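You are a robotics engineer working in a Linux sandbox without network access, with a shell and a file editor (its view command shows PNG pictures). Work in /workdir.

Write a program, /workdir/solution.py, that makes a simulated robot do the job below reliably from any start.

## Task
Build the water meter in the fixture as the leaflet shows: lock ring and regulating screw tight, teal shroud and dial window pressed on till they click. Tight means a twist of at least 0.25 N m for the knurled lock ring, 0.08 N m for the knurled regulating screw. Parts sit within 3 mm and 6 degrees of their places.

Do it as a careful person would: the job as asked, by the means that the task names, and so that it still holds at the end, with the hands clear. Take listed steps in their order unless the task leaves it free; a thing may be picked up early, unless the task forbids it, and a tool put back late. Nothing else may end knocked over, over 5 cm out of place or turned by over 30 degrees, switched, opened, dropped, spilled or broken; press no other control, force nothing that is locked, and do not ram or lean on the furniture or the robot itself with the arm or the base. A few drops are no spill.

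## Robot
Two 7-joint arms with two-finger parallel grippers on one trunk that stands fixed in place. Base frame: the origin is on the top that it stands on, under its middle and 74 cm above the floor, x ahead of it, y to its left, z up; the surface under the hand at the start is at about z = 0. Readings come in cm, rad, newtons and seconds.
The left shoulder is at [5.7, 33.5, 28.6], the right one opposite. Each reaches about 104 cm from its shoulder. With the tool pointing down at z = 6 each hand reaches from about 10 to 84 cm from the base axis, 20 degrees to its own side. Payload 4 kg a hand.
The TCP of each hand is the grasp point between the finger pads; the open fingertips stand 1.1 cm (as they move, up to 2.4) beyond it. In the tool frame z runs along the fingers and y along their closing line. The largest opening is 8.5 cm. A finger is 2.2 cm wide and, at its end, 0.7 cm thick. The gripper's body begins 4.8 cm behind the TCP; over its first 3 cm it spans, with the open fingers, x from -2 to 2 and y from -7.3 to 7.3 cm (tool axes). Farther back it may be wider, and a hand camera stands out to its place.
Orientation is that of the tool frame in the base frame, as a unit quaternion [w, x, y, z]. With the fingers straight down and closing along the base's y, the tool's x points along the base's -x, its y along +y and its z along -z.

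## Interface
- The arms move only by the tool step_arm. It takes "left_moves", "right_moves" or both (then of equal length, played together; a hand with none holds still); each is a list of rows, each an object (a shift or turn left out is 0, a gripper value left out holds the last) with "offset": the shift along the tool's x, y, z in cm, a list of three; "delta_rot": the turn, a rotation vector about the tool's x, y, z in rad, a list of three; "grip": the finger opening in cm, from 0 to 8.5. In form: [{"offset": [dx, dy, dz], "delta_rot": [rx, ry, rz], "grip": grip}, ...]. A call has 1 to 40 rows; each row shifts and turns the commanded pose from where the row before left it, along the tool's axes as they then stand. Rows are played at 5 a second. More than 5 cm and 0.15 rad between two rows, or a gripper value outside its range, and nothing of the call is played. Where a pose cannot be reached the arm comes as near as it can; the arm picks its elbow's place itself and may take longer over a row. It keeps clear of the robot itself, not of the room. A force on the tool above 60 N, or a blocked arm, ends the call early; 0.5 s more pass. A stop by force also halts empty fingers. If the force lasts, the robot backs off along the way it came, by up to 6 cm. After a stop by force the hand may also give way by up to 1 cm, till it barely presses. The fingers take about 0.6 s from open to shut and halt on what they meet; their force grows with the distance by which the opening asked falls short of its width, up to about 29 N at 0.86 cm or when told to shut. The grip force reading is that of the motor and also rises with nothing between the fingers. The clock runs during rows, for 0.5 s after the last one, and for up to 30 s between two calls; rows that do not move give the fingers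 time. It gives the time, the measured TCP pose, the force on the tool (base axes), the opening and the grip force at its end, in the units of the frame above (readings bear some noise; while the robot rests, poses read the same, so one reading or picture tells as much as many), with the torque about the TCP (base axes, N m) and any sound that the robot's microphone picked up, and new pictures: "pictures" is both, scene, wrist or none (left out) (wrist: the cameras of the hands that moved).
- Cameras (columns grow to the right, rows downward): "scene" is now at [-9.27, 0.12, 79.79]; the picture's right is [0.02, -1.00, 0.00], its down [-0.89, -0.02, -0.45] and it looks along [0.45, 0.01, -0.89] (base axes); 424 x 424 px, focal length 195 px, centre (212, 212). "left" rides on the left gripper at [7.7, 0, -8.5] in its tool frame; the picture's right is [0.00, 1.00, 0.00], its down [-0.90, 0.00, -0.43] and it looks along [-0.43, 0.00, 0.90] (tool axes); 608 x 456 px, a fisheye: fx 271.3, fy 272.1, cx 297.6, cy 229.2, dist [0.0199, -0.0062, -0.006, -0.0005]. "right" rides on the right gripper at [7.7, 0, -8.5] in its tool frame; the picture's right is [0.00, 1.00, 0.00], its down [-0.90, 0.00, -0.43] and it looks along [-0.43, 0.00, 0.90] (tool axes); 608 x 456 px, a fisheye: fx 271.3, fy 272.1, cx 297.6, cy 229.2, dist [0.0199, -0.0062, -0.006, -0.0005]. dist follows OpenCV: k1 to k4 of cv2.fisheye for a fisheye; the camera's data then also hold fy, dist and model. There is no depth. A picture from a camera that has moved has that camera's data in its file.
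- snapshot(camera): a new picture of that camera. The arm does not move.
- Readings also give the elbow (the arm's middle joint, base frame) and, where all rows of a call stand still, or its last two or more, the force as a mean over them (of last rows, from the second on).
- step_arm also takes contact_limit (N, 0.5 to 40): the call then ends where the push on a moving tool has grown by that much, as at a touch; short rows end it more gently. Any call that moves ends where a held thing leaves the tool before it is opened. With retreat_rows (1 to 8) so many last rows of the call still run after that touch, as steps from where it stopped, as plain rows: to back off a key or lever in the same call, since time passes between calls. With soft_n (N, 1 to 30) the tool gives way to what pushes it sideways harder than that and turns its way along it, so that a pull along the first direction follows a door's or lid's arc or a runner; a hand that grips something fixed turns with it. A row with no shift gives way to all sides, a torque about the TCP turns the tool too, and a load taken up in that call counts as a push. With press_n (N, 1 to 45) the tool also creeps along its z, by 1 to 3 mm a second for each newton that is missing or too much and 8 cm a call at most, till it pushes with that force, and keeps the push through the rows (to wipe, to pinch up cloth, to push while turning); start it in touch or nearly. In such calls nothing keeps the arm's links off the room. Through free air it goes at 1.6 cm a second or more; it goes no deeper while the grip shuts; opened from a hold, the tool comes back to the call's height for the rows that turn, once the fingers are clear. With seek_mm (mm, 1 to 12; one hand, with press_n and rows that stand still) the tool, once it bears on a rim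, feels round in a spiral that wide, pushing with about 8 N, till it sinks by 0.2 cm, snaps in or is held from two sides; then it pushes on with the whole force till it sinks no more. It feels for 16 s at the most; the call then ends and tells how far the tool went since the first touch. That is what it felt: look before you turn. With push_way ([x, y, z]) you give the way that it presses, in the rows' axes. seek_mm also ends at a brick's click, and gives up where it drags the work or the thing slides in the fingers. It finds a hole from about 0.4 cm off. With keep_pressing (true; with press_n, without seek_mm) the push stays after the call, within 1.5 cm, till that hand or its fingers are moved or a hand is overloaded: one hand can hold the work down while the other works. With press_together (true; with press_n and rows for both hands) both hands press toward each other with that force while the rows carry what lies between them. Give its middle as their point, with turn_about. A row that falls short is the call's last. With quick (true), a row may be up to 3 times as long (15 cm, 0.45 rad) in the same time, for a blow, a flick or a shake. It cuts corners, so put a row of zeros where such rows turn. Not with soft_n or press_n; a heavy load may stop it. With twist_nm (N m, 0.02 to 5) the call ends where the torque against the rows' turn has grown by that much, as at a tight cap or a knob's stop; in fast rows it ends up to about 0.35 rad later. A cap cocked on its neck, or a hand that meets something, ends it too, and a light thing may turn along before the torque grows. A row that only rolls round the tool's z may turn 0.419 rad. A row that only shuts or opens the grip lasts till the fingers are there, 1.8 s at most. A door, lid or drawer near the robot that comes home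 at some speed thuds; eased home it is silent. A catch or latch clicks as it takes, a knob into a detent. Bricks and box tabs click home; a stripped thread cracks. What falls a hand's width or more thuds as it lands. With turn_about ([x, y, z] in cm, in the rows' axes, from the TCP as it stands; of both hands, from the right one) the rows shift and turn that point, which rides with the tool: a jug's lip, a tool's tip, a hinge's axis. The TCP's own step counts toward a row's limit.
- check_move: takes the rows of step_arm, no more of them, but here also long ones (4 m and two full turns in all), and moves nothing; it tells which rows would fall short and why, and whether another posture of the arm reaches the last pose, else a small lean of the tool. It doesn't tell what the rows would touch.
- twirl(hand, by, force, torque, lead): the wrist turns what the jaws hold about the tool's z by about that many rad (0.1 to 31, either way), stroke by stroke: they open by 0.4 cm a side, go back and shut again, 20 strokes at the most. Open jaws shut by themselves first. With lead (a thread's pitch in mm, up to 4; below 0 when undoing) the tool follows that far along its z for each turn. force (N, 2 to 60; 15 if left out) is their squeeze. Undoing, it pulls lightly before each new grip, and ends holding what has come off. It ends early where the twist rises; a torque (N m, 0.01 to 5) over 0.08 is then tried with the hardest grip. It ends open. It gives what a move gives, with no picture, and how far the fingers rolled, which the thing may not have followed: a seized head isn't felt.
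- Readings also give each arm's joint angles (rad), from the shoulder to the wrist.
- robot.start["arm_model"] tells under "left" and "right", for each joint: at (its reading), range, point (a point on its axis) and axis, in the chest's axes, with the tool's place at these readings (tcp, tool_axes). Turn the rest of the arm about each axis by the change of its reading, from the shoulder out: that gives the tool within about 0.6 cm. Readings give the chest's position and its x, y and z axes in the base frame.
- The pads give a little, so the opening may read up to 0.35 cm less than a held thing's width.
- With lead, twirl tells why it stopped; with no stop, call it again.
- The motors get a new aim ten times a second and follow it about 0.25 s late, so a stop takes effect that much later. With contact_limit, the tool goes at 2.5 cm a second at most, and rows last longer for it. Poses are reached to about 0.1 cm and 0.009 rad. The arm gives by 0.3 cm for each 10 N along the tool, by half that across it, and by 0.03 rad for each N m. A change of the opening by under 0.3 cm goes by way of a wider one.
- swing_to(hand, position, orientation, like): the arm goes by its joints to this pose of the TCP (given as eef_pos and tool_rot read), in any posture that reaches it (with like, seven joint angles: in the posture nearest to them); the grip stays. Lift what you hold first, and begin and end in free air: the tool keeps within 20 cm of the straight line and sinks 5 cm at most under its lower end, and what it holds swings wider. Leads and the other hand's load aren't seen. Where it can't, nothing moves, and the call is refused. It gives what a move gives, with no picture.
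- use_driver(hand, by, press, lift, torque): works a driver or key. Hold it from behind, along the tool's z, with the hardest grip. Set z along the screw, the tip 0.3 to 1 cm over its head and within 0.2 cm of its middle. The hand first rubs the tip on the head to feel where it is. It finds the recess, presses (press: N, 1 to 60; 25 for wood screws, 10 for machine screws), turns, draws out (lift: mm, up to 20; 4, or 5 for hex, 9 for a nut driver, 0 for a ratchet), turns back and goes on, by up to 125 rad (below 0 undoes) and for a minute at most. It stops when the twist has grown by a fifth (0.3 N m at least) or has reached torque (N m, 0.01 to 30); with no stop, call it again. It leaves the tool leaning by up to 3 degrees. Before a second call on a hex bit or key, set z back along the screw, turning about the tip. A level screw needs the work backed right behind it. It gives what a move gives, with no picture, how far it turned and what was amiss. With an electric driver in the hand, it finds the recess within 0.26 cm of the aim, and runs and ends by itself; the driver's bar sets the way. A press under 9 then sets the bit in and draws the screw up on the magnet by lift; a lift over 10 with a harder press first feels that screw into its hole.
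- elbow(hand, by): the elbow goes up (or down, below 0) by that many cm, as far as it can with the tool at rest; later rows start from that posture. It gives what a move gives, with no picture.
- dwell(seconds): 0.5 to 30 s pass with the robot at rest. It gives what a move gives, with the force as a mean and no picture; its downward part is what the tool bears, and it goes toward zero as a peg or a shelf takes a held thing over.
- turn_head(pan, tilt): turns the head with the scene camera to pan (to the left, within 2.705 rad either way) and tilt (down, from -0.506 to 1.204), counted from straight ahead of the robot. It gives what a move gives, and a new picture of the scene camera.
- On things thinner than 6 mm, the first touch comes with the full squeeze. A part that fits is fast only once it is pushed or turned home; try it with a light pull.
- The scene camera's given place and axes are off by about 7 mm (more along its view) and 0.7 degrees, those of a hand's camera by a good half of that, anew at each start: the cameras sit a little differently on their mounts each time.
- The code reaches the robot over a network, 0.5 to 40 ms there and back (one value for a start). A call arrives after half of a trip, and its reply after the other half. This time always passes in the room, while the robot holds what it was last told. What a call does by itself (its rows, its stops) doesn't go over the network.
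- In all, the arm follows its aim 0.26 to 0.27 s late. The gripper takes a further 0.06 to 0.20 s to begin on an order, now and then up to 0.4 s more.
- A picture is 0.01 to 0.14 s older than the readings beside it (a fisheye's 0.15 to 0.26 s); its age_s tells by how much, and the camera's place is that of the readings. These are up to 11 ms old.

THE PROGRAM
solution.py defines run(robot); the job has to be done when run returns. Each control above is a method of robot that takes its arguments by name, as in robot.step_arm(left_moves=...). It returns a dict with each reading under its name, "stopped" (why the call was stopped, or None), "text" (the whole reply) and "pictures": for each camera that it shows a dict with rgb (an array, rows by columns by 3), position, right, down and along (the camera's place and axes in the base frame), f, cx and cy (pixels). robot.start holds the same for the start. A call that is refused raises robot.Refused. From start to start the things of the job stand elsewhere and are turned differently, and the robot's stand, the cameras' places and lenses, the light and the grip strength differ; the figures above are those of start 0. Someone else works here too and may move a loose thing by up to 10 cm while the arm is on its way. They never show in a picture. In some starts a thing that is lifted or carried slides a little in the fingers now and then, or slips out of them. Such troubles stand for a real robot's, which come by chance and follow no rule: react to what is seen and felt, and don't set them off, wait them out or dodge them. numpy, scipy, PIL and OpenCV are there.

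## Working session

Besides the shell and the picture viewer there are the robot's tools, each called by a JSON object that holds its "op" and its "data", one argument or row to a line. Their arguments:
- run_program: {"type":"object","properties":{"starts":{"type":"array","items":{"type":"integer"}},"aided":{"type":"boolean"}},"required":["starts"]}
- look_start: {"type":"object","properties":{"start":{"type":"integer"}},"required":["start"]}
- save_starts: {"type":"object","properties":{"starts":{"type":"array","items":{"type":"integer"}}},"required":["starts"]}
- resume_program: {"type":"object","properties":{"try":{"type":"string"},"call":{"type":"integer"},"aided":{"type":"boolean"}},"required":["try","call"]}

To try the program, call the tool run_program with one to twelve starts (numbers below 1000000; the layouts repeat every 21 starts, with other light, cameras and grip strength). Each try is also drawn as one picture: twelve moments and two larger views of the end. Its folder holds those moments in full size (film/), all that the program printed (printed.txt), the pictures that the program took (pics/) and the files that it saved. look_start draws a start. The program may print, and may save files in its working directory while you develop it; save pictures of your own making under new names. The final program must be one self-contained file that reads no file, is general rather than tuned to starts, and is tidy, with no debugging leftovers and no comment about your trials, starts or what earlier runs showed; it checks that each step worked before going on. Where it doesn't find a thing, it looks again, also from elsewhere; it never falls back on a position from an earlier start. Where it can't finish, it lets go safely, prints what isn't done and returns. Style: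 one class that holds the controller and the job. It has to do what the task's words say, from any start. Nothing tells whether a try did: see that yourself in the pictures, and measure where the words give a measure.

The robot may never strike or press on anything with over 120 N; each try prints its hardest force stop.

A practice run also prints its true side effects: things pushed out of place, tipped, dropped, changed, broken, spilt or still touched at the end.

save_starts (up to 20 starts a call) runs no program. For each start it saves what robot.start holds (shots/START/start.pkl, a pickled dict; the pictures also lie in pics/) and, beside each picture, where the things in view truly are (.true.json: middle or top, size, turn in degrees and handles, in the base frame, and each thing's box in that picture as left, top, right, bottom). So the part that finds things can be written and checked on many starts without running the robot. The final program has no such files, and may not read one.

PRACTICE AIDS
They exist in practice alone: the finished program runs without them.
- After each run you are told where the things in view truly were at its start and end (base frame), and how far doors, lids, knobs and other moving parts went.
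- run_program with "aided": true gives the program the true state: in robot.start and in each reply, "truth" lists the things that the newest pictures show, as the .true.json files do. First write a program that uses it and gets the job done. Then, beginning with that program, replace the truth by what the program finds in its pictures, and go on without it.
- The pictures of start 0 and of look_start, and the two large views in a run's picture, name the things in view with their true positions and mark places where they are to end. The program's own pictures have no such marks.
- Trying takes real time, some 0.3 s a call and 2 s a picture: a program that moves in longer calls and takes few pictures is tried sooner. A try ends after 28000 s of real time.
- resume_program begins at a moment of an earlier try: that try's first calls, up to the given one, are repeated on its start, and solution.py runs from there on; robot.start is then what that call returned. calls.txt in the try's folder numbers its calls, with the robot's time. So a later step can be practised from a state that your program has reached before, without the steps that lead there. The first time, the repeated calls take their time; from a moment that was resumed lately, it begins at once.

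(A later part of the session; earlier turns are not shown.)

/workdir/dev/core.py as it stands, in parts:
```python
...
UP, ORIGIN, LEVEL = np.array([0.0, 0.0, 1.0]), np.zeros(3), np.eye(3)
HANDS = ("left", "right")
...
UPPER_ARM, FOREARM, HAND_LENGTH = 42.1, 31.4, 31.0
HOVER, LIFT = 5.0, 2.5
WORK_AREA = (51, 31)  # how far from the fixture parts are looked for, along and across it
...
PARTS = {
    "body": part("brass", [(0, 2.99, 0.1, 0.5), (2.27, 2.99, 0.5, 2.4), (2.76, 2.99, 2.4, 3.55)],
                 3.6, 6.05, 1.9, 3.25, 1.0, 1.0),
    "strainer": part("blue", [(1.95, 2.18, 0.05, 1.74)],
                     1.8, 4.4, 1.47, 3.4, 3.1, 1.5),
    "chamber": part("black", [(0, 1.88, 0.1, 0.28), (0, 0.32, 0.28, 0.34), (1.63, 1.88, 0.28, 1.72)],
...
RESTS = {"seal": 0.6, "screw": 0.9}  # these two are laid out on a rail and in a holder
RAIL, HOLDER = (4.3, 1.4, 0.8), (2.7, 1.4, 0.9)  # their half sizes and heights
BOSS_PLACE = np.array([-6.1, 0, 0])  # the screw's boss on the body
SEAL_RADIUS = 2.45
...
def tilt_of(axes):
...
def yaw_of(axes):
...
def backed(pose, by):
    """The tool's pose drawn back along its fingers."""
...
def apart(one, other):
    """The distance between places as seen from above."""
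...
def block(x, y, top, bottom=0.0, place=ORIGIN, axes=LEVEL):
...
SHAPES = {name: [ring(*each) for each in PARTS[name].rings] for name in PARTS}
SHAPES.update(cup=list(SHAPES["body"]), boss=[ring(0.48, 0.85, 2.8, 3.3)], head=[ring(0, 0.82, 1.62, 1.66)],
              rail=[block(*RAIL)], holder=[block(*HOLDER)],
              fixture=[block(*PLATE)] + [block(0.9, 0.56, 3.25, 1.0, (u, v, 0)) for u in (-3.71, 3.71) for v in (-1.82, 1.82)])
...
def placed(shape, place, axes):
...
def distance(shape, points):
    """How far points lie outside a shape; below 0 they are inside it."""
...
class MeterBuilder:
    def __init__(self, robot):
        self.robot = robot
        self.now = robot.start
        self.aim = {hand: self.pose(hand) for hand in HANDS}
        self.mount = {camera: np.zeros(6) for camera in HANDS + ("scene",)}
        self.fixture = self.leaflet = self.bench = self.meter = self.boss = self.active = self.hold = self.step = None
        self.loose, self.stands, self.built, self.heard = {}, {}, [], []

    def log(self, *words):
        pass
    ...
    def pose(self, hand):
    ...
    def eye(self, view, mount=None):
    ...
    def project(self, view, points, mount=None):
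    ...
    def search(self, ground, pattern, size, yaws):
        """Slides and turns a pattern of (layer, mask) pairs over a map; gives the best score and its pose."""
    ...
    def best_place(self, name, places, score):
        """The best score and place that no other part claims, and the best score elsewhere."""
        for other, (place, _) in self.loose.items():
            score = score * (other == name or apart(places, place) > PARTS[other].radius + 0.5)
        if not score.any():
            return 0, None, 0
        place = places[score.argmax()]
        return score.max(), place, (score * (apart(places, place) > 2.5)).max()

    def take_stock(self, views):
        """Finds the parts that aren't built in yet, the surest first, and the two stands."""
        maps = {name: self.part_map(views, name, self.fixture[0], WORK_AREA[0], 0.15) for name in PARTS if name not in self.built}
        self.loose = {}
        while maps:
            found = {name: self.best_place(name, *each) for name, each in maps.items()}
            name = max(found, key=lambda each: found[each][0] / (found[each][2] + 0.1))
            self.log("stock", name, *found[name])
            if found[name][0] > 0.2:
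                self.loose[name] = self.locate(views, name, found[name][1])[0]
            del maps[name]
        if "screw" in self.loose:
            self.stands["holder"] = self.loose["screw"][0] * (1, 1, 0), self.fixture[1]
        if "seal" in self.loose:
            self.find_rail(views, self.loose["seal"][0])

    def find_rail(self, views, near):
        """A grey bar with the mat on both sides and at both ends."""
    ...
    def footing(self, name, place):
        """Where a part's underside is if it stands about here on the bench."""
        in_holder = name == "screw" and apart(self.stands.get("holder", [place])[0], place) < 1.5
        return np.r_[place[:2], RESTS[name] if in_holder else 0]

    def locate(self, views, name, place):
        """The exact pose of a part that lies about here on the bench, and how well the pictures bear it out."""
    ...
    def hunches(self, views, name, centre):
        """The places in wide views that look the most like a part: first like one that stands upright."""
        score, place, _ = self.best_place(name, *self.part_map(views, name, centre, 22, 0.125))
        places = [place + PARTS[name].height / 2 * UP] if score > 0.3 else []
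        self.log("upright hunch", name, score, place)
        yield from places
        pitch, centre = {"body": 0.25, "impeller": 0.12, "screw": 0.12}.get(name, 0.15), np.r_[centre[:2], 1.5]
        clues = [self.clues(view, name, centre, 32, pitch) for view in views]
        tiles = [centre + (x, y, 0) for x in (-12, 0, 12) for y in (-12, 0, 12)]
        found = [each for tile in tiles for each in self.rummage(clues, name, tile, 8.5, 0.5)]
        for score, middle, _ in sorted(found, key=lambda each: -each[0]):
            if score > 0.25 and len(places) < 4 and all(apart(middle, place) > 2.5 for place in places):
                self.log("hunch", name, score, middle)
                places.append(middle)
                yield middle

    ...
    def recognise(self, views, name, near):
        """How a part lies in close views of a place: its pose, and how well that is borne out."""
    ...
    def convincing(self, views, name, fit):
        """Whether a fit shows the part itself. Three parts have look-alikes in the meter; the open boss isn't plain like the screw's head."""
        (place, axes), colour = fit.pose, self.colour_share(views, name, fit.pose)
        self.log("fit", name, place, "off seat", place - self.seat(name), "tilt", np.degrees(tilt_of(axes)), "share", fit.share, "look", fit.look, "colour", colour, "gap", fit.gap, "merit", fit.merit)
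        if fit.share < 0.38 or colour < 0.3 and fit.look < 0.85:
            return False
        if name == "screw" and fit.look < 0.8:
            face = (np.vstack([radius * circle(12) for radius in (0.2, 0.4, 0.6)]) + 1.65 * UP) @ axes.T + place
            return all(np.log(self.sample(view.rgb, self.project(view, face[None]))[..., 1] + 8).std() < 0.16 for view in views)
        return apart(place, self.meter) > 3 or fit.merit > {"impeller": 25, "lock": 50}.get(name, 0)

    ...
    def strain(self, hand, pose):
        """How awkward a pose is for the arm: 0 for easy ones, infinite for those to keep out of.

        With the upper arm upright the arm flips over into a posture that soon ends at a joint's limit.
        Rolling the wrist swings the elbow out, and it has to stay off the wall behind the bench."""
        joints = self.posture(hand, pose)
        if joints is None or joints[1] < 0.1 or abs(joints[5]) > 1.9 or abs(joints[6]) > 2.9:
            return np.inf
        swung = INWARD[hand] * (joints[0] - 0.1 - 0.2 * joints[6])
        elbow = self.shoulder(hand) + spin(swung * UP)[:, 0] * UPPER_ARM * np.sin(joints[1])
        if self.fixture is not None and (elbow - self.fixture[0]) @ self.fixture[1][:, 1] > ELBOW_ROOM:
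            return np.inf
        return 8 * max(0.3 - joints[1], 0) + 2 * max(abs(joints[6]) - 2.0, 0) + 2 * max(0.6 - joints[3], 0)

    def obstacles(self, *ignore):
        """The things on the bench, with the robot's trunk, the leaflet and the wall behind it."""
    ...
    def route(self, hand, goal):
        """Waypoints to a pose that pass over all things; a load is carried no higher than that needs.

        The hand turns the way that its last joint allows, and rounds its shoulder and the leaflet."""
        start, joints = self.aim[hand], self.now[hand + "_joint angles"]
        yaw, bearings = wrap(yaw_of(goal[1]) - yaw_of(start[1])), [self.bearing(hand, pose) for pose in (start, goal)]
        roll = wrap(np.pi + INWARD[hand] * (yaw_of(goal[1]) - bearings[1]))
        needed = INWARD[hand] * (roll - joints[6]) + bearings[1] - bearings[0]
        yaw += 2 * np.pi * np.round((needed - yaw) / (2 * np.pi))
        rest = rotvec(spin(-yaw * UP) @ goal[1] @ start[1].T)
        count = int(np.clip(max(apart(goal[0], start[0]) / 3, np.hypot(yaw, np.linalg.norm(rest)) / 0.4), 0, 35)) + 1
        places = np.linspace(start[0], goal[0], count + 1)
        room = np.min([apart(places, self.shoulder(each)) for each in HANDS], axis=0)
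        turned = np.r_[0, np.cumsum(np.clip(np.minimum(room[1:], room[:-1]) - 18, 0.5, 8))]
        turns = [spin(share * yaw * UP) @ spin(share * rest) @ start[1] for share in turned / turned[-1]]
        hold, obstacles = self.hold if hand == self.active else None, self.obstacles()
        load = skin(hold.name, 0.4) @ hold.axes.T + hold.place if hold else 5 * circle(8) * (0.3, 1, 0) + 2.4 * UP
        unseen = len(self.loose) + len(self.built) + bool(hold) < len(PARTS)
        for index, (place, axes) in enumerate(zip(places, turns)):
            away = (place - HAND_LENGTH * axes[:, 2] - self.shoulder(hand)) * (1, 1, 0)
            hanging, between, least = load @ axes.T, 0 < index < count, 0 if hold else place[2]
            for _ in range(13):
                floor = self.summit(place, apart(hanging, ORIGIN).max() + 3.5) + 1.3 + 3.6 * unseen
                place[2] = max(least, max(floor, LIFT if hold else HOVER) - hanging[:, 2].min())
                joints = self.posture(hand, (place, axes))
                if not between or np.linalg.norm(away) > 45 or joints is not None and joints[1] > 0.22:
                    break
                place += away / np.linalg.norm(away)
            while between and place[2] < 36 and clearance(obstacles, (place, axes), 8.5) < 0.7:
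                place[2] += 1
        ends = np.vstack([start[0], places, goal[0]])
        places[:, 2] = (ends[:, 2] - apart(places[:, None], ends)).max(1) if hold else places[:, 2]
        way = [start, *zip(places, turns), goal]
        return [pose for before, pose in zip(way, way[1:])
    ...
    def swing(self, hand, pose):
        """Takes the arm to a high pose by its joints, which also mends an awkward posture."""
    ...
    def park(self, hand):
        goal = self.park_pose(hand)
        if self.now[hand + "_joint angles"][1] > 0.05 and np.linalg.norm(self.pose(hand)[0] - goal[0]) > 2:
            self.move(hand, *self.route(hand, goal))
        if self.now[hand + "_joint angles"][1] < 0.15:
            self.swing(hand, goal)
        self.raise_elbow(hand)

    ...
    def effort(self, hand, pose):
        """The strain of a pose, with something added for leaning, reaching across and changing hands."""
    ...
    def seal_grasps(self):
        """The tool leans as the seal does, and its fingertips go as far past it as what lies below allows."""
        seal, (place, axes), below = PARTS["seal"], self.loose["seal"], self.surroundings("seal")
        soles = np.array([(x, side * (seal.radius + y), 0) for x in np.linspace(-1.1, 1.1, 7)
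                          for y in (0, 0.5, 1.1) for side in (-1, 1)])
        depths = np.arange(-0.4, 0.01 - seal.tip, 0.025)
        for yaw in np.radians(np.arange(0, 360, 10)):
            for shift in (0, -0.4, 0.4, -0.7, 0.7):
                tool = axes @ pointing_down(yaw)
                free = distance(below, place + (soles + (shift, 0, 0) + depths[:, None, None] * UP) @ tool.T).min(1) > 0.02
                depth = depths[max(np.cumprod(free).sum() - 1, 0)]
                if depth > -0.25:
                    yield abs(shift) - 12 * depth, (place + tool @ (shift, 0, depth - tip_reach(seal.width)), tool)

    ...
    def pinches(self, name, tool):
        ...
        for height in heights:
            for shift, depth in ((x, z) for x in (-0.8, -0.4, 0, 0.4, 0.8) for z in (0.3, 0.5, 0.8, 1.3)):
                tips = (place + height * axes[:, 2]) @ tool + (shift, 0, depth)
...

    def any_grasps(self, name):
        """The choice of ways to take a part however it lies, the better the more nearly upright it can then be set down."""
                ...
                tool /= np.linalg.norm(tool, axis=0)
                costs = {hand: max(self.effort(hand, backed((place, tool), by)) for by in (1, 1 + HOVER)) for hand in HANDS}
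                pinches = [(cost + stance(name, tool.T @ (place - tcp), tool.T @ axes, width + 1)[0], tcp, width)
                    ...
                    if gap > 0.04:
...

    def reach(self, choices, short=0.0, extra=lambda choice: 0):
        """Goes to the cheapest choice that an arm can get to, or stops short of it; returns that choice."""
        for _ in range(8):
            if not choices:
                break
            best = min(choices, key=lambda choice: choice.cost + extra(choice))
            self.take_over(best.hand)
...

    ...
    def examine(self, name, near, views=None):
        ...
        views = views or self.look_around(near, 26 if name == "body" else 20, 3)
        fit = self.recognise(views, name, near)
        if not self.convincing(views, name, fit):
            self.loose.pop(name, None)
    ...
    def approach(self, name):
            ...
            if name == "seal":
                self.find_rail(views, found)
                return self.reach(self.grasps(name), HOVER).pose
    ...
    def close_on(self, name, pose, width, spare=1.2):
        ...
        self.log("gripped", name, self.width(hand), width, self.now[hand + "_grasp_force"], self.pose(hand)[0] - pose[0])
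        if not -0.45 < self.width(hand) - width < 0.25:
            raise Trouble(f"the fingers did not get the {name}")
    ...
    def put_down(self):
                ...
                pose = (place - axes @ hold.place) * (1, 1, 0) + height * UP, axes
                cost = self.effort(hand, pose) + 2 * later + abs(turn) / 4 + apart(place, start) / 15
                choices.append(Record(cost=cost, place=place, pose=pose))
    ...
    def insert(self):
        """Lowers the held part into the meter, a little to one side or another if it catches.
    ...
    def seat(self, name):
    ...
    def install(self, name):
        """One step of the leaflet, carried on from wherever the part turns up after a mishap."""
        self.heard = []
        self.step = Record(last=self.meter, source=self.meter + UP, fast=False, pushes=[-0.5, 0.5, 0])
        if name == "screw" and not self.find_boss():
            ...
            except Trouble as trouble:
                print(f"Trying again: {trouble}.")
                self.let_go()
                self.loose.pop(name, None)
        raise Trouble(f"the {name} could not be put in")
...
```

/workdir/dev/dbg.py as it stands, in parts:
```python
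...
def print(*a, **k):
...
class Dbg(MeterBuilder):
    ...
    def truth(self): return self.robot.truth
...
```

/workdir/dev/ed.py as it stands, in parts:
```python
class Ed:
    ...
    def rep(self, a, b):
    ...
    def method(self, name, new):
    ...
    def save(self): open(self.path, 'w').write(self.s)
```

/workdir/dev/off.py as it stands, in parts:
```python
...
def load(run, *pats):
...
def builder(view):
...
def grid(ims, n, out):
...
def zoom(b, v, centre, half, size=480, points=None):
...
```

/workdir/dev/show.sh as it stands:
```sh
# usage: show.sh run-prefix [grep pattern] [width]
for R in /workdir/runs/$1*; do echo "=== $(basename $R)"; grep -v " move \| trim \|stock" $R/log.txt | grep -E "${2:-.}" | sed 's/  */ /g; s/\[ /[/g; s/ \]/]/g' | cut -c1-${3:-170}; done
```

```bash
cd /workdir; cat dev/off.py dev/u9.py; sh dev/show.sh 038_start67 "." 200 | sed -n '/CHECKPOINT screw/,$p' | head -24; ls runs/038_start67 | grep screw | head -30
```

```text
import sys, pickle, glob, numpy as np, cv2
sys.path.insert(0, '/workdir/dev')
from core import *
np.set_printoptions(precision=3, suppress=True, linewidth=200)
def load(run, *pats):
    out = []
    for p in pats:
        for f in sorted(glob.glob(f'/workdir/runs/{run}*/v*{p}*.pkl')):
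            d = pickle.load(open(f, 'rb')); v = Record(**d['view']); v.rgb = (v.rgb if v.rgb.ndim == 3 else cv2.imdecode(v.rgb, 1)).astype(np.float32); v.state = d.get("state"); v.truth = d['truth']; v.file = f; v.mount = d['mount']; out.append(v)
    return out
def builder(view):
    b = MeterBuilder.__new__(MeterBuilder); b.mount = view.mount; vars(b).update(view.state or {}); b.loose = dict(b.loose); b.stands = {dict(seal='rail', screw='holder').get(k, k): (v[0] if k in ('seal', 'screw') else v) for k, v in b.stands.items()}; return b
def rectify(b, v, origin, A, w, h, res):
    u, w_ = np.meshgrid((np.arange(int(w*res))+.5)/res - w/2, (np.arange(int(h*res))+.5)/res - h/2)
    P = origin + u[..., None]*A[:, 0] - w_[..., None]*A[:, 1]
    uv = b.project(v, P).astype(np.float32)
    return np.clip(cv2.remap(v.rgb, uv[..., 0], uv[..., 1], cv2.INTER_CUBIC), 0, 255).astype(np.uint8)
def grid(ims, n, out):
    ims = list(ims)
    while len(ims) % n: ims.append(np.zeros_like(ims[0]))
    cv2.imwrite(out, np.vstack([np.hstack(ims[i:i+n]) for i in range(0, len(ims), n)])[..., ::-1])
def zoom(b, v, centre, half, size=480, points=None):
    c = b.project(v, centre); k = size / 2 / half
    M = np.array([[k, 0, size / 2 - k * c[0]], [0, k, size / 2 - k * c[1]]])
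    im = np.clip(cv2.warpAffine(v.rgb, M, (size, size), flags=cv2.INTER_CUBIC), 0, 255).astype(np.uint8)
    if points is not None:
        for q in b.project(v, points): cv2.circle(im, tuple(np.round((M @ [*q, 1]) * 4).astype(int)), 5, (255, 0, 255), -1, cv2.LINE_AA, 2)
    cv2.putText(im, v.file.split('/')[-1][:-4], (5, 20), 0, .6, (255, 255, 0), 2)
    return im

def cases():
    for Rn in sorted(glob.glob('/workdir/runs/036_*')):
        run = Rn.split('/')[-1]; vs = load(run, '_fallen_run')
        for i in range(0, len(vs) - 3, 4):
            name = vs[i].file.split('_')[-3]; b = builder(vs[i]); b.loose.pop(name, None)
            yield run[-2:], name, b, vs[i:i + 4], vs[i + 3].truth[name]
from off import *
import time
A={}
for f in glob.glob('/tmp/u6_fall*.pkl'): A.update(pickle.load(open(f,'rb')))
starts={}
for k,(run,name,b,vs,t) in enumerate(cases()):
    if k%2!=int(sys.argv[1]): continue
    if run not in starts:
        f=glob.glob(f'/workdir/runs/03[0-6]_start{run}/state_body.pkl'); starts[run]=pickle.load(open(f[0],'rb'))[3] if f else list(starts.values())[0]
    b.robot=Record(start=starts[run]); b.step=None
    f=max(A['fall',run,name][1],key=lambda x:x['merit']); b.loose[name]=f['pose']
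    if b.standing(name): continue
    t0=time.time(); ch=b.any_grasps(name); dt=time.time()-t0
    rel=(np.array(t['centre'])-b.fixture[0])@b.fixture[1]
    if not ch: print(run,name,t['tilt'],rel.round(1),'NONE %.1fs'%dt); continue
    g=min(ch,key=lambda c:c.cost); tcp,tool=g.pose; place,axes=f['pose']
    c,lean,h=stance(name,tool.T@(place-tcp),tool.T@axes,g.width+1); up=(pointing_down(0)@lean@tool.T@axes)
    print(run,name,t['tilt'],rel.round(1),'n',len(ch),'cost %.1f'%g.cost,g.hand,'w %.2f'%g.width,'lean %.0f'%np.degrees(np.arccos(-tool[2,2])),'cam z %.1f'%(tool@CAMERA_IN_TOOL)[2],'| set lean',np.degrees(rotvec(lean)).round(),'resid %.0f'%np.degrees(tilt_of(up)),'cost %.1f'%c,'%.1fs'%dt)
CHECKPOINT screw 895
[1441 #903] boss [-0.01 0.08 1.] 0.532
[1446 #907] spot screw [np.float32(0.88), np.float32(0.88)] [42.02 -23.98 0.9] 1.0 0.3
[1454 #913] gripped screw 1.7 1.7 26.6 [-0.03 -0. -0.01]
[1455 #915] held screw 0.909 [-0.03 -0.06 0.]
TOSSED screw 8 15
PRINT Trying again: tossed screw 8/15.
[1475 #929] upright hunch screw 0.398 [46.29 -5.1 0.]
[1492 #941] fit screw [47.53 -5.49 0.78] off seat [20.11 -16.58 -2.92] tilt 89.806 share 0.619 look 0.749 colour 0.905 gap -0.069 merit 19.987
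 truth True err [0.09 -0.05 -0.12] tilt 90 yaw 130.0 
PRINT Trying again: no arm gets there.
[1524 #953] upright hunch screw 0.482 [46.83 -6.24 0.]
[1544 #965] fit screw [47.56 -5.47 0.77] off seat [20.13 -16.56 -2.93] tilt 92.538 share 0.683 look 0.829 colour 0.902 gap -0.153 merit 27.217
 truth True err [0.1 -0.01 -0.17] tilt 90 yaw 130.0 
PRINT Trying again: no arm gets there.
[1573 #977] upright hunch screw 0.494 [46.84 -5.95 0.]
[1594 #989] fit screw [47.54 -5.48 0.8] off seat [20.11 -16.57 -2.9] tilt 90.886 share 0.669 look 0.821 colour 0.905 gap -0.075 merit 25.673
 truth True err [0.09 -0.03 -0.12] tilt 90 yaw 130.0 
PRINT Trying again: no arm gets there.
[1624 #1001] upright hunch screw 0.585 [46.83 -6.09 0.]
[1644 #1013] fit screw [47.53 -5.47 0.8] off seat [20.1 -16.56 -2.9] tilt 91.276 share 0.724 look 0.863 colour 0.907 gap -0.082 merit 30.993
 truth True err [0.08 -0.01 -0.12] tilt 90 yaw 130.0 
PRINT Trying again: no arm gets there.
[1674 #1025] upright hunch screw 0.553 [46.81 -6.2 0.]
state_screw.pkl
v148_screw_look_at_boss.pkl
v149_screw_look_at_boss.pkl
v150_screw_approach.pkl
v151_screw_pick.pkl
v152_screw_seek.pkl
v153_screw_seek.pkl
v154_screw_examine.pkl
v155_screw_examine.pkl
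v156_screw_examine.pkl
v157_screw_seek.pkl
v158_screw_seek.pkl
v159_screw_examine.pkl
v160_screw_examine.pkl
v161_screw_examine.pkl
v162_screw_seek.pkl
v163_screw_seek.pkl
v164_screw_examine.pkl
v165_screw_examine.pkl
v166_screw_examine.pkl
v167_screw_seek.pkl
v168_screw_seek.pkl
v169_screw_examine.pkl
v170_screw_examine.pkl
v171_screw_examine.pkl
v172_screw_seek.pkl
v173_screw_seek.pkl
v174_screw_examine.pkl
v175_screw_examine.pkl
v176_screw_examine.pkl
```

```bash
cd /workdir/dev; cat > w1.py <<'EOF'
from off import *
import time
vs=load('038_start67','154_screw','155_screw','156_screw'); b=builder(vs[-1]); b.robot=Record(start=pickle.load(open('/workdir/runs/038_start67/state_body.pkl','rb'))[3])
f=b.recognise(vs,'screw',np.array([46.8,-6,0.8])); b.loose['screw']=f.pose; print(f.pose, b.leaflet, b.fixture)
place,axes=f.pose
obs=b.obstacles('screw'); print([round(float(distance([p],place)),1) for p in obs if distance([p],place)<20])
print(len(b.any_grasps('screw')))
grid([zoom(b,v,place,120) for v in vs],3,'/tmp/a.png')
vs=load('038_start68','_impeller_'); 
print([v.file[-28:] for v in vs][:100:6])
EOF
python3 w1.py
```

```text
(array([47.533, -5.488,  0.775]), array([[ 0.653,  0.003, -0.757],
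       [-0.757,  0.005, -0.653],
       [ 0.002,  1.   ,  0.005]])) (array([49.604,  6.846,  0.   ]), array([[-0.139,  0.99 ,  0.   ],
       [-0.99 , -0.139,  0.   ],
       [ 0.   ,  0.   ,  1.   ]])) (array([27.507,  5.008, -0.   ]), array([[ 0.008,  1.   ,  0.   ],
       [-1.   ,  0.008,  0.   ],
       [ 0.   ,  0.   ,  1.   ]]))
[0.8, 15.5, 18.6, 16.2, 19.6, 19.6, 19.8, 19.0, 20.0, -0.4]
0
['8/v037_impeller_approach.pkl', '68/v043_impeller_examine.pkl', 'art68/v049_impeller_seek.pkl', 'art68/v055_impeller_seek.pkl', '68/v061_impeller_examine.pkl', '68/v067_impeller_examine.pkl', 'art68/v073_impeller_seek.pkl', 'art68/v079_impeller_seek.pkl', '68/v085_impeller_examine.pkl', 'art68/v091_impeller_seek.pkl', '68/v097_impeller_examine.pkl', '68/v103_impeller_examine.pkl', 'art68/v109_impeller_seek.pkl', '68/v115_impeller_examine.pkl', '68/v121_impeller_examine.pkl', '68/v127_impeller_examine.pkl', 'art68/v133_impeller_seek.pkl']
```

View /tmp/a.png

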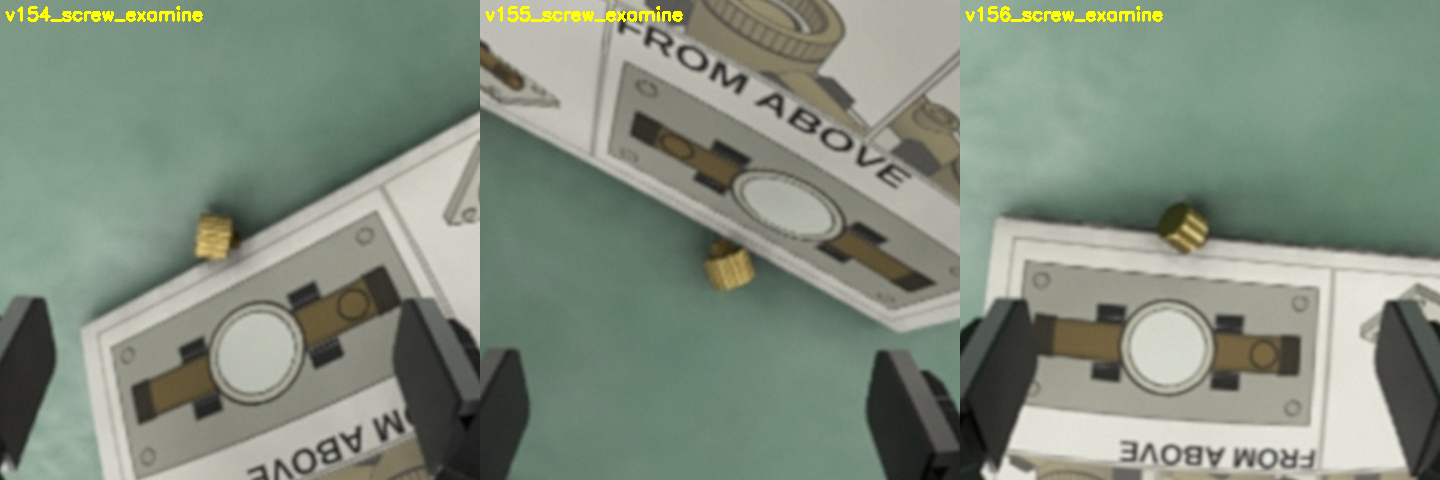

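```bash
cd /workdir; sh dev/show.sh 038_start67 "." 210 | sed -n '/CHECKPOINT seal/,/CHECKPOINT plate/p' | grep -v "check\|hunch" | head -50
```

```text
CHECKPOINT seal 428
[669 #436] spot seal [np.float32(1.0), np.float32(1.0)] [41.84 38.54 0.47] 1.0 0.3
[669 #436] rail 0.465 [42.09 34.19 0.]
[683 #445] gripped seal 5.13 5.2 8.2 [-0.03 0. -0.02]
[684 #447] held seal 0.972 [-0.04 0.01 0.]
TOSSED seal 7 15
PRINT Trying again: tossed seal 7/15.
[730 #475] fit seal [34.72 21.61 0.] off seat [7.13 16.59 -3.4] tilt 0.0 share 0.846 look 1.519 colour 0.811 gap 0.0 merit 237.509
 truth True err [0.02 0.01 -0.05] tilt 0 yaw -94.0 
[742 #483] spot seal [np.float32(1.0), np.float32(1.0)] [34.68 21.63 0.04] 1.0 0.3
[742 #483] rail 0.244 [24.23 10.28 0.]
[756 #495] gripped seal 4.8 5.2 2.8 [0.07 -0.04 0.27]
[757 #497] held seal 0.889 [0.03 -0.02 0.]
[764 #501] hold seal 3.587 0.139 0.889 4.74
PRINT Trying again: the seal has shifted between the fingers.
[769 #505] put down seal [38.63 4.13 0.] [0. -0.02 -0.21] 0.255 [-0. -0. -1.]
[800 #529] fit seal [34.71 21.63 0.] off seat [7.12 16.61 -3.4] tilt 0.0 share 0.801 look 1.511 colour 0.824 gap 0.0 merit 216.521
 truth True err [0.01 0.03 -0.05] tilt 0 yaw -94.0 
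[813 #537] spot seal [np.float32(1.0), np.float32(1.0)] [34.7 21.65 -0.01] 1.0 0.3
[813 #537] rail 0.321 [41.85 33.9 0.]
[822 #544] gripped seal 4.88 5.2 4.4 [0. -0. 0.27]
[823 #546] held seal 0.972 [-0.11 0.03 0.]
PRINT Trying again: the seal did not come up with the hand.
[832 #551] put down seal [44.63 19.13 0.] [0.02 0.02 -0.23] 0.129 [-0. -0. -1.]
[863 #575] fit seal [34.65 21.75 0.] off seat [7.06 16.73 -3.4] tilt 0.0 share 0.827 look 1.523 colour 0.809 gap 0.0 merit 230.457
 truth True err [0.05 -0.05 -0.05] tilt 0 yaw -94.0 
[876 #583] spot seal [np.float32(1.0), np.float32(1.0)] [34.62 21.76 -0.05] 1.0 0.3
[876 #583] rail 0.337 [41.87 34.01 0.]
[886 #589] gripped seal 5.08 5.2 8.1 [-0.02 -0.04 0.01]
[887 #591] held seal 0.972 [-0.21 -0. 0.]
[893 #595] hold seal -0.06 0.944 0.972 5.08
[898 #600] lowered seal [0.06 -0. -0.06] [0.1, -0.4, 0.1] 5.08
[910 #612] fit seal [27.57 4.96 4.12] off seat [-0.02 -0.06 0.72] tilt 18.269 share 0.556 look 1.051 colour 0.473 gap -0.09 merit 67.089
 truth True err [-0.06 0.2 0.27] tilt 12 yaw 179.0 
[933 #619] pressed seal 0.775 []
[942 #627] fit seal [27.52 5.01 3.55] off seat [-0.07 -0.01 0.15] tilt 0.238 share 0.558 look 1.008 colour 0.318 gap 0.086 merit 89.237
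 truth True err [-0.08 0.11 0.1] tilt 0 yaw -179.0 
[942 #627] host body [0.06 -0.01 1.] 0.627 [-0.03 -0.1 0.17] 8.855
TRUTH seal [0.09 -0.11] [3.4, 3.7] 0 -179.0
CHECKPOINT plate 627
```

```bash
cd /workdir; sh dev/show.sh 038_start66 "." 210 | sed -n '/CHECKPOINT window/,$p' | grep -v "check\|twirl\|upright" | head -70
```

```text
CHECKPOINT window 1568
[2870 #1572] spot window [0, 0] [44.39 -5.82 0.] 0.0 0.6
PRINT Trying again: the window is not where it was.
[2882 #1584] hunch window 0.627 [31.79 2.58 2.65]
[2908 #1596] fit window [30.41 1.72 3.97] off seat [2.91 -3.42 -4.56] tilt 71.295 share 0.345 look 0.445 colour 0.481 gap -0.045 merit 4.43
 truth False err [22.72 -15.28 3.47] tilt 180 yaw -125.0 
[2908 #1596] hunch window 0.569 [34.34 3.33 6.15]
[2937 #1608] fit window [32.88 5.46 0.] off seat [5.39 0.33 -8.53] tilt 0.0 share 0.056 look -0.102 colour 0.104 gap -0.48 merit -0.147
 truth False err [24.58 -11.54 -0.05] tilt 180 yaw -125.0 
[2937 #1608] hunch window 0.555 [27.29 5.13 8.65]
[2963 #1620] fit window [27.5 5.12 9.45] off seat [0.01 -0.01 0.92] tilt 179.212 share 0.743 look 0.685 colour 0.224 gap -0.135 merit 46.037
 truth False err [19.2 -11.87 8.1] tilt 180 yaw -125.0 
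[2963 #1620] hunch window 0.506 [43.34 -22.62 2.65]
[2992 #1632] fit window [42.14 -23.72 1.96] off seat [14.64 -28.85 -6.57] tilt 144.718 share 0.191 look 0.244 colour 0.08 gap -0.787 merit -0.743
 truth False err [34.21 -40.78 0.73] tilt 180 yaw -125.0 
[3013 #1644] fit window [46.35 -5.75 3.12] off seat [18.85 -10.88 -5.41] tilt 65.92 share 0.02 look -0.004 colour 0.056 gap 0.641 merit -0.129
 truth False err [38.64 -22.76 2.69] tilt 180 yaw -125.0 
[3059 #1666] fit window [8.29 17.04 1.36] off seat [-19.2 11.91 -7.17] tilt 179.843 share 0.79 look 1.283 colour 0.62 gap 0.059 merit 111.673
 truth True err [-0.01 0.04 0.01] tilt 180 yaw -125.0 
[3090 #1669] salvage window 29.11 left [8.5 16.24 2.23] [-0.14 0.56 -0.82] 5.859 646
[3097 #1674] gripped window 5.83 5.859 22.7 [-0.03 0.01 0.03]
[3107 #1679] put down window [38.63 10.15 0.] [0.03 0.09 -0.04] 76.272 [0.23 -0.9 -0.36]
[3130 #1695] fit window [37.29 12.32 0.92] off seat [9.79 7.19 -7.61] tilt 33.799 share 0.324 look 0.846 colour 0.445 gap -0.314 merit 3.091
 truth False err [0.33 -0.61 0.76] tilt 0 yaw 175.0 
[3163 #1715] fit window [37.12 12.58 0.] off seat [9.63 7.45 -8.53] tilt 0.0 share 0.843 look 1.347 colour 0.633 gap 0.05 merit 219.703
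 truth True err [0.02 -0.02 -0.05] tilt 0 yaw 175.0 
[3173 #1719] spot window [np.float32(0.88), np.float32(0.88)] [37.12 12.58 0.] 0.878 0.3
[3179 #1723] gripped window 5.83 5.8 22.7 [0. 0.05 0.01]
[3180 #1725] held window 0.819 [0.03 0.02 0.]
[3185 #1729] hold window -0.001 0.725 0.819 5.83
[3190 #1734] lowered window [-0.06 0.06 0.09] [0.6, 0.1, 0.5] 5.83
 >> 1742 step_arm ['heard: snap']
[3208 #1744] pressed window 0.008 ['snap']
[3215 #1752] fit window [27.51 5.13 8.53] off seat [0.02 -0. 0.] tilt 0.222 share 0.755 look 0.975 colour 0.62 gap 0.021 merit 166.247
 truth True err [0.01 0.02 -0.02] tilt 0 yaw 156.0 
[3215 #1752] host shroud [0.06 0.13 6.1] 0.39 [0.02 -0. 0.] 0.222
TRUTH window [-0. 0.07] [8.5, 9.8] 0 156.0
CHECKPOINT screw 1752
[3236 #1761] boss [-0.07 0.01 1.] 0.564
[3241 #1765] spot screw [np.float32(0.92), np.float32(0.92)] [41.97 -23.91 0.9] 1.0 0.3
[3251 #1774] gripped screw 1.67 1.7 22.9 [-0.03 -0.04 0.07]
[3252 #1776] held screw 0.958 [-0.01 -0.04 0.]
TOSSED screw 12 15
PRINT Trying again: tossed screw 12/15.
[3273 #1790] hunch screw 0.641 [29.32 8.73 2.65]
[3292 #1802] fit screw [28.64 9.16 3.19] off seat [1.21 -2.09 -0.51] tilt 36.514 share 0.49 look 0.414 colour 0.821 gap -1.021 merit 1.242
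 truth False err [0.74 -2.06 -1.13] tilt 0 yaw -48.0 
[3292 #1802] hunch screw 0.614 [25.96 8.61 2.15]
[3316 #1815] fit screw [26.01 10.57 0.98] off seat [-1.43 -0.67 -2.72] tilt 77.893 share 0.588 look 0.385 colour 0.315 gap -0.496 merit 1.073
 truth True err [-0.56 -0.63 -3.84] tilt 0 yaw -48.0 BADFIT
PRINT Trying again: no arm gets there.
[3349 #1827] hunch screw 0.755 [27.44 11.17 5.15]
[3364 #1835] fit screw [27.42 11.16 3.93] off seat [-0.02 -0.09 0.23] tilt 0.189 share 0.655 look 0.614 colour 0.97 gap -0.225 merit 22.066
 truth True err [0.02 -0.05 -0.22] tilt 0 yaw -48.0 
[3387 #1846] gripped screw 1.69 1.7 23.2 [-0. 0. -0.04]
[3667 #1933] fit screw [27.42 11.1 3.75] off seat [-0.02 -0.15 0.05] tilt 0.283 share 0.521 look 0.554 colour 0.93 gap -0.399 merit 12.482
 truth True err [0.02 0.09 0.] tilt 0 yaw 95.0 
TRUTH screw [-0.1 5.97] [3.7, 5.4] 0 95.0
PRINT The meter is built.
PRINT built 13 time 3681.4 real 3757 cpu 790
```

```bash
cd /workdir; grep -a -E "#(48[4-9]|49[0-9]|53[89]|54[0-8]|58[4-9]|59[0-2])\]" runs/038_start67/log.txt | sed 's/  */ /g' | cut -c1-200; grep -a "gripped seal" runs/03[678]*/log.txt | sed 's/  */ /g'
```

```text
[746 #485] move left [34.53 21.65 7.13] miss [ 0.06 -0.02 -0.03] [-0.19 0.04 -0.06] F [0.0, 0.1, 0.4] None
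[749 #487] move left [34.63 21.64 2.63] miss [ 0.08 0.01 -0.14] [-0.19 0.04 -0.06] F [-0.3, 0.6, -0.2] None
[752 #490] trim 2 [-0.01 0.03 -0.04]
[753 #491] move left [34.64 21.64 2.13] miss [ 0.1 -0.1 0.04] [-0.19 0.04 -0.06] F [-0.4, -0.1, -0.7] None
[756 #494] trim 2 [-0.01 0.05 0.05]
[756 #495] gripped seal 4.8 5.2 2.8 [ 0.07 -0.04 0.27]
[757 #497] held seal 0.889 [ 0.03 -0.02 0. ]
[759 #498] move left [34.58 21.71 4.11] miss [-0.02 0.04 0.02] [-0.17 -0.17 -0.05] F [0.5, -0.5, 0.0] None
[762 #499] move left [27.59 4.96 8.46] miss [ 0.12 -0.09 -0.06] [ 0.3 -0.03 -0.11] F [-0.5, 0.0, -0.5] None
[815 #539] move left [34.62 21.6 7.1 ] miss [-0.05 -0.05 -0.01] [-0.22 -0.32 0.22] F [1.3, 0.5, 0.7] None
[819 #541] move left [34.67 21.63 2.6 ] miss [-0.11 -0.03 -0.06] [-0.02 -0.27 0.22] F [-0.1, 0.3, -0.8] None
[819 #542] trim 1 [-0. -0.03 -0.05]
[821 #543] move left [34.68 21.63 2.1 ] miss [-0.01 0.02 0.06] [-0.22 -0.32 0.47] F [0.4, 0.2, -0.1] None
[821 #543] trim 0 [-0.01 0.02 0.06]
[822 #544] gripped seal 4.88 5.2 4.4 [ 0. -0. 0.27]
[823 #546] held seal 0.972 [-0.11 0.03 0. ]
[824 #547] move left [34.68 21.64 4.12] miss [-0.07 0.01 -1.46] [ 0.04 -0.17 0.08] F [0.3, 0.3, 0.5] stopped in row 3 (left hand): the held thing left the tool; the comman
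[880 #585] move left [34.55 21.72 7.11] miss [ 0.02 0.03 -0.01] [-0.13 0.33 -0.23] F [-0.7, 1.1, 0.1] None
[883 #587] move left [34.59 21.75 2.61] miss [ 0.01 -0.04 0. ] [ 0.1 -0.05 -0.23] F [-0.8, -0.5, -0.4] None
[883 #587] trim 0 [ 0.01 -0.04 0. ]
[885 #588] move left [34.6 21.75 2.11] miss [-0.01 -0.04 0.02] [-0.08 -0.27 -0.23] F [0.4, -0.7, -0.7] None
[885 #588] trim 0 [-0.01 -0.04 0.02]
[886 #589] gripped seal 5.08 5.2 8.1 [-0.02 -0.04 0.01]
[887 #591] held seal 0.972 [-0.21 -0. 0. ]
[888 #592] move left [34.6 21.73 4.12] miss [ 0. 0.02 -0.04] [-0.06 -0.19 -0.16] F [0.0, 0.4, 0.4] None
runs/036_start44/log.txt:[602 #406] gripped seal 5.04 8.3 [ 0.01 -0.04 0.04]
runs/036_start48/log.txt:[572 #372] gripped seal 5.14 12.6 [-0.05 0.01 -0.03]
runs/036_start51/log.txt:[410 #267] gripped seal 5.1 13.7 [0.09 0.05 0.04]
runs/036_start56/log.txt:[466 #329] gripped seal 5.12 15.6 [ 0.02 0.03 -0.01]
runs/036_start57/log.txt:[558 #367] gripped seal 5.15 20.4 [ 0.01 -0.04 -0.06]
runs/037_start64/log.txt:[409 #263] gripped seal 5.16 5.2 14.9 [ 0.02 -0.01 0.01]
runs/037_start65/log.txt:[429 #269] gripped seal 5.07 5.2 17.8 [0.02 0.02 0.01]
runs/037_start70/log.txt:[417 #267] gripped seal 5.14 5.2 16.6 [-0.03 0.07 -0.05]
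runs/037_start76/log.txt:[432 #261] gripped seal 5.05 5.2 10.6 [0.08 0.02 0.05]
runs/038_start66/log.txt:[726 #442] gripped seal 5.15 5.2 11.1 [-0. 0.03 0.09]
runs/038_start66/log.txt:[794 #495] gripped seal 5.12 5.2 9.2 [ 0. -0.01 0.06]
runs/038_start67/log.txt:[683 #445] gripped seal 5.13 5.2 8.2 [-0.03 0. -0.02]
runs/038_start67/log.txt:[756 #495] gripped seal 4.8 5.2 2.8 [ 0.07 -0.04 0.27]
runs/038_start67/log.txt:[822 #544] gripped seal 4.88 5.2 4.4 [ 0. -0. 0.27]
runs/038_start67/log.txt:[886 #589] gripped seal 5.08 5.2 8.1 [-0.02 -0.04 0.01]
runs/038_start79/log.txt:[560 #345] gripped seal 5.08 5.2 10.4 [ 0.05 0.15 -0.01]
```

```bash
cd /workdir/dev; grep -a -n "#513\]" ../runs/038_start68/log.txt | cut -c1-150; cat > w2.py <<'EOF'
from off import *
import time
vs=load('038_start68','_impeller_examine'); 
start=pickle.load(open('/workdir/runs/038_start68/state_body.pkl','rb'))[3]
c=np.array(vs[0].truth['impeller']['centre']); print(c, vs[0].truth['impeller'])
for i in range(0,len(vs)-2,3):
    b=builder(vs[i]); eye,ax=b.eye(vs[i]); 
    px=b.project(vs[i],c)
    if np.linalg.norm(eye[:2]-c[:2])<11 and abs(px[0]-298)<40:
        b.robot=Record(start=start); b.loose.pop('impeller',None)
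        f=b.recognise(vs[i:i+3],'impeller',c); err=f.pose[0]+1.4*f.pose[1][:,2]-vs[i].truth['impeller']['centre']
        print(vs[i].file[-30:], err, f.merit, np.degrees(tilt_of(f.pose[1])))
        if np.linalg.norm(err)<0.4:
            b.loose['impeller']=f.pose; ch=b.any_grasps('impeller'); print(len(ch))
            if ch: g=min(ch,key=lambda c:c.cost); print(g)
            grid([zoom(b,v,c,70) for v in vs[i:i+3]],3,'/tmp/a.png'); break
EOF
python3 w2.py
```

```text
295:[1112 #513] fit impeller [22.54 -5.62  3.22] off seat [-0.02 -0.54  1.42] tilt 76.328 share 0.532 look 0.652 colour 0.88 gap 0.039 merit 22.924
297:[1112 #513] hunch impeller 0.575 [19.44  0.06  1.15]
[22.1 -4.3  3.6] {'name': 'white impeller', 'centre': [22.1, -4.3, 3.6], 'size': [3.0, 2.7, 2.8], 'yaw': -129.0, 'tilt': 74, 'foot_top_z': [1.4, 5.8]}
rt68/v093_impeller_examine.pkl [ 0.013 -0.002 -0.141] 21.36898858046983 76.22141966942601
0
```

View /tmp/a.png

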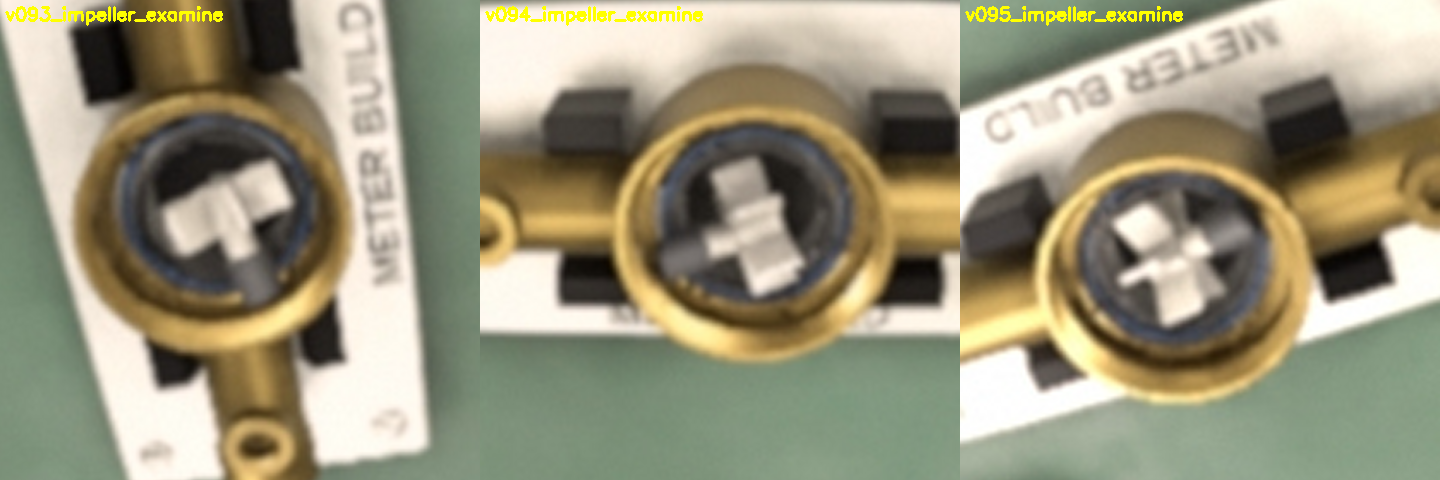

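```bash
cd /workdir/dev; cat ed.py; cp core.py core_v5pre.py; cat > /tmp/e1.py <<'EOF'
import sys; sys.path.insert(0,'/workdir/dev')
from ed import Ed
e=Ed()
# stands
e.rep('''RAIL, HOLDER = (4.3, 1.4, 0.8), (2.7, 1.4, 0.9)  # their half sizes and heights
''','''STANDS = {"seal": "rail", "screw": "holder"}
''')
e.rep('rail=[block(*RAIL)], holder=[block(*HOLDER)],','rail=[block(4.3, 1.4, 0.8)], holder=[block(2.7, 1.4, 0.9)],')
e.rep('''        for other, (place, _) in self.loose.items():
            score = score * (other == name or apart(places, place) > PARTS[other].radius + 0.5)
''','''        for other, (place, axes) in self.loose.items():
            beside = distance(placed(SHAPES[other], place, axes), places + 2 * UP) > 0.5
            score = score * (other == name or beside & (apart(places, place) > PARTS[other].radius + 0.5))
''')
e.rep('''                self.loose[name] = self.locate(views, name, found[name][1])[0]
            del maps[name]
        if "screw" in self.loose:
            self.stands["holder"] = self.loose["screw"][0] * (1, 1, 0), self.fixture[1]
        if "seal" in self.loose:
            self.find_rail(views, self.loose["seal"][0])
''','''                self.find_stand(views, name, found[name][1])
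                self.loose[name] = self.locate(views, name, found[name][1])[0]
            del maps[name]
''')
e.method('find_rail','''    def find_stand(self, views, name, near):
        """Notes the stand that a part is laid out on, if it is close by: a bar with the mat all round."""
        if name not in STANDS:
            return
        length, width, height = SHAPES[STANDS[name]][0].high
        ground = self.ground(views, near, 3.3 * length, 0.1, height)

        def pattern(u, v):
            outside = np.maximum(abs(u) - length, abs(v) - width)
            border = (outside > 0) * np.clip(0.8 - outside, 0, 1)
            return [(1 - ground.mat, outside < 0), (1 - ground.mat, (outside < 0) * np.clip(0.5 + outside, 0, 1)),
                    (ground.mat, border * (abs(v) < width)), (ground.mat, border * (abs(u) < length))]
        score, pose = self.search(ground, pattern, length + 1.2, [yaw_of(self.fixture[1])])
        self.log("stand", name, score, pose[0], apart(pose[0], near))
        if score > 0.25 and apart(pose[0], near) < length + 2:
            self.stands[STANDS[name]] = pose
''')
e.rep('self.find_rail(views, found)','self.find_stand(views, name, found)')
e.rep('''in_holder = name == "screw" and apart(self.stands.get("holder", [place])[0], place) < 1.5''','''in_holder = name == "screw" and "holder" in self.stands and apart(self.stands["holder"][0], place) < 1.5''')
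e.rep('''        fit = self.recognise(views, name, near)
        if not''','''        if STANDS.get(name) not in self.stands and apart(near, self.meter) > 10:
            self.find_stand(views, name, near)
        fit = self.recognise(views, name, near)
        if not''')
# acceptance
e.rep('''        if fit.share < 0.38 or colour < 0.3 and fit.look < 0.85:
            return False
''','''        if fit.share < 0.38 or fit.merit < 8 or colour < (0.3 if fit.look < 0.85 else 0.15):
            return False
''')
e.rep('''        return apart(place, self.meter) > 3 or fit.merit > {"impeller": 25, "lock": 50}.get(name, 0)''',
'''        return apart(place, self.meter) > 1 or abs(axes[2, 2]) < 0.98 or fit.merit > {"impeller": 25, "lock": 50}.get(name, 0)''')
e.rep('''"""The places in wide views that look the most like a part: first like one that stands upright."""''','''"""The places in wide views that look the most like a part: first like one that stands upright. The meter may hide it."""''')
e.rep('''        self.log("upright hunch", name, score, place)
''','''        places += [self.seat(name) + PARTS[name].height / 2 * UP] * int(apart(self.seat(name), centre) < 12)
        self.log("upright hunch", name, score, place)
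''')
e.rep('if score > 0.25 and len(places) < 4 and','if score > 0.25 and len(places) < 5 and')
# pinches
e.rep('for z in (0.3, 0.5, 0.8, 1.3)):','for z in (-0.8, 0.3, 0.5, 0.8, 1.3)):')
# seal on the mat
e.rep('depths = np.arange(-0.4, 0.01 - seal.tip, 0.025)','depths = np.arange(-0.4, -0.09 - seal.tip, 0.025)')
e.rep('''                depth = depths[max(np.cumprod(free).sum() - 1, 0)]
                if depth > -0.25:''','''                depth = depths[max(np.cumprod(free).sum() - 1, 0)] + 0.1
                if depth > -0.15:''')
e.rep('and its fingertips go as far past it as what lies below allows."""','and its fingertips go past it or bear lightly on what lies below."""')
e.rep('if not -0.45 < self.width(hand) - width < 0.25:','if not (-0.27 if name == "seal" else -0.45) < self.width(hand) - width < 0.25:')
# postures
e.rep('+ 2 * max(0.6 - joints[3], 0)','+ 2 * max(0.6 - joints[3], 0) + 5 * max(joints[3] - 2.2, 0)')
e.rep('''                if not between or np.linalg.norm(away) > 45 or joints is not None and joints[1] > 0.22:''',
'''                if index == count or np.linalg.norm(away) > 45 or joints is not None and (index == 0 or joints[1] > 0.22):''')
e.rep('count = int(np.clip(max(apart(goal[0], start[0]) / 3, np.hypot(yaw, np.linalg.norm(rest)) / 0.4), 0, 35)) + 1',
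'''hold, obstacles = self.hold if hand == self.active else None, self.obstacles()
        steps = apart(goal[0], start[0]) / (2 if hold else 3), np.hypot(yaw, np.linalg.norm(rest)) / 0.4
        count = int(min(max(steps), 35)) + 1''')
e.rep('''        hold, obstacles = self.hold if hand == self.active else None, self.obstacles()
        load =''','''        load =''')
e.rep('a load is carried no higher than that needs.','a load is carried gently and no higher than that needs.')
e.rep('HOVER, LIFT = 5.0, 2.5','HOVER, LIFT = 5.0, 1.6')
e.rep('''        if self.now[hand + "_joint angles"][1] < 0.15:
            self.swing(hand, goal)''','''        if self.now[hand + "_joint angles"][1] < 0.15 or np.linalg.norm(self.pose(hand)[0] - goal[0]) > 4:
            self.swing(hand, goal)''')
e.rep('''                cost = self.effort(hand, pose) + 2 * later''','''                after = backed(pose, 3.5)[0] + 6 * UP, axes
                cost = max(self.effort(hand, pose), self.effort(hand, after)) + 2 * later''')
e.rep('''for by in (1, 1 + HOVER)) for hand in HANDS}''','''for by in (1, 1 + HOVER)) for hand in HANDS}''')
# variety after setbacks
e.rep('''        """Goes to the cheapest choice that an arm can get to, or stops short of it; returns that choice."""
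''','''        """Goes to the cheapest choice that an arm can get to, or stops short of it; returns that choice.

        After setbacks, chance has a say, so that the same thing isn't tried over and over."""
''')
e.rep('best = min(choices, key=lambda choice: choice.cost + extra(choice))','best = min(choices, key=lambda choice: choice.cost + extra(choice) + self.setbacks * self.chance.random())')
e.rep('''self.loose, self.stands, self.built, self.heard = {}, {}, [], []
''','''self.loose, self.stands, self.built, self.heard = {}, {}, [], []
        self.setbacks, self.chance = 0, np.random.default_rng(0)
''')
e.rep('''        self.heard = []
        self.step =''','''        self.heard, self.setbacks = [], 0
        self.step =''')
e.rep('''                print(f"Trying again: {trouble}.")
''','''                print(f"Trying again: {trouble}.")
                self.setbacks += 1
''')
e.save()
EOF
python3 /tmp/e1.py && python3 -c "import core"; grep -n "RAIL\|HOLDER" core.py
```

```text
class Ed:
    def __init__(self, path='/workdir/dev/core.py'): self.path = path; self.s = open(path).read()
    def rep(self, a, b):
        assert self.s.count(a) == 1, (self.s.count(a), a); self.s = self.s.replace(a, b)
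    def between(self, a, b, new):
        i = self.s.index(a); j = self.s.index(b, i + 1) if b else len(self.s); self.s = self.s[:i] + new + self.s[j:]
    def method(self, name, new):
        import re
        m = re.search(r'(    @staticmethod\n)?    def %s\(' % name, self.s); i = m.start()
        n = re.compile(r'\n\n(    @staticmethod|    def |    # ---|\ndef )').search(self.s, m.end())
        self.s = self.s[:i] + new.strip('\n') + (self.s[n.start():] if n else '\n')
    def save(self): open(self.path, 'w').write(self.s)
```

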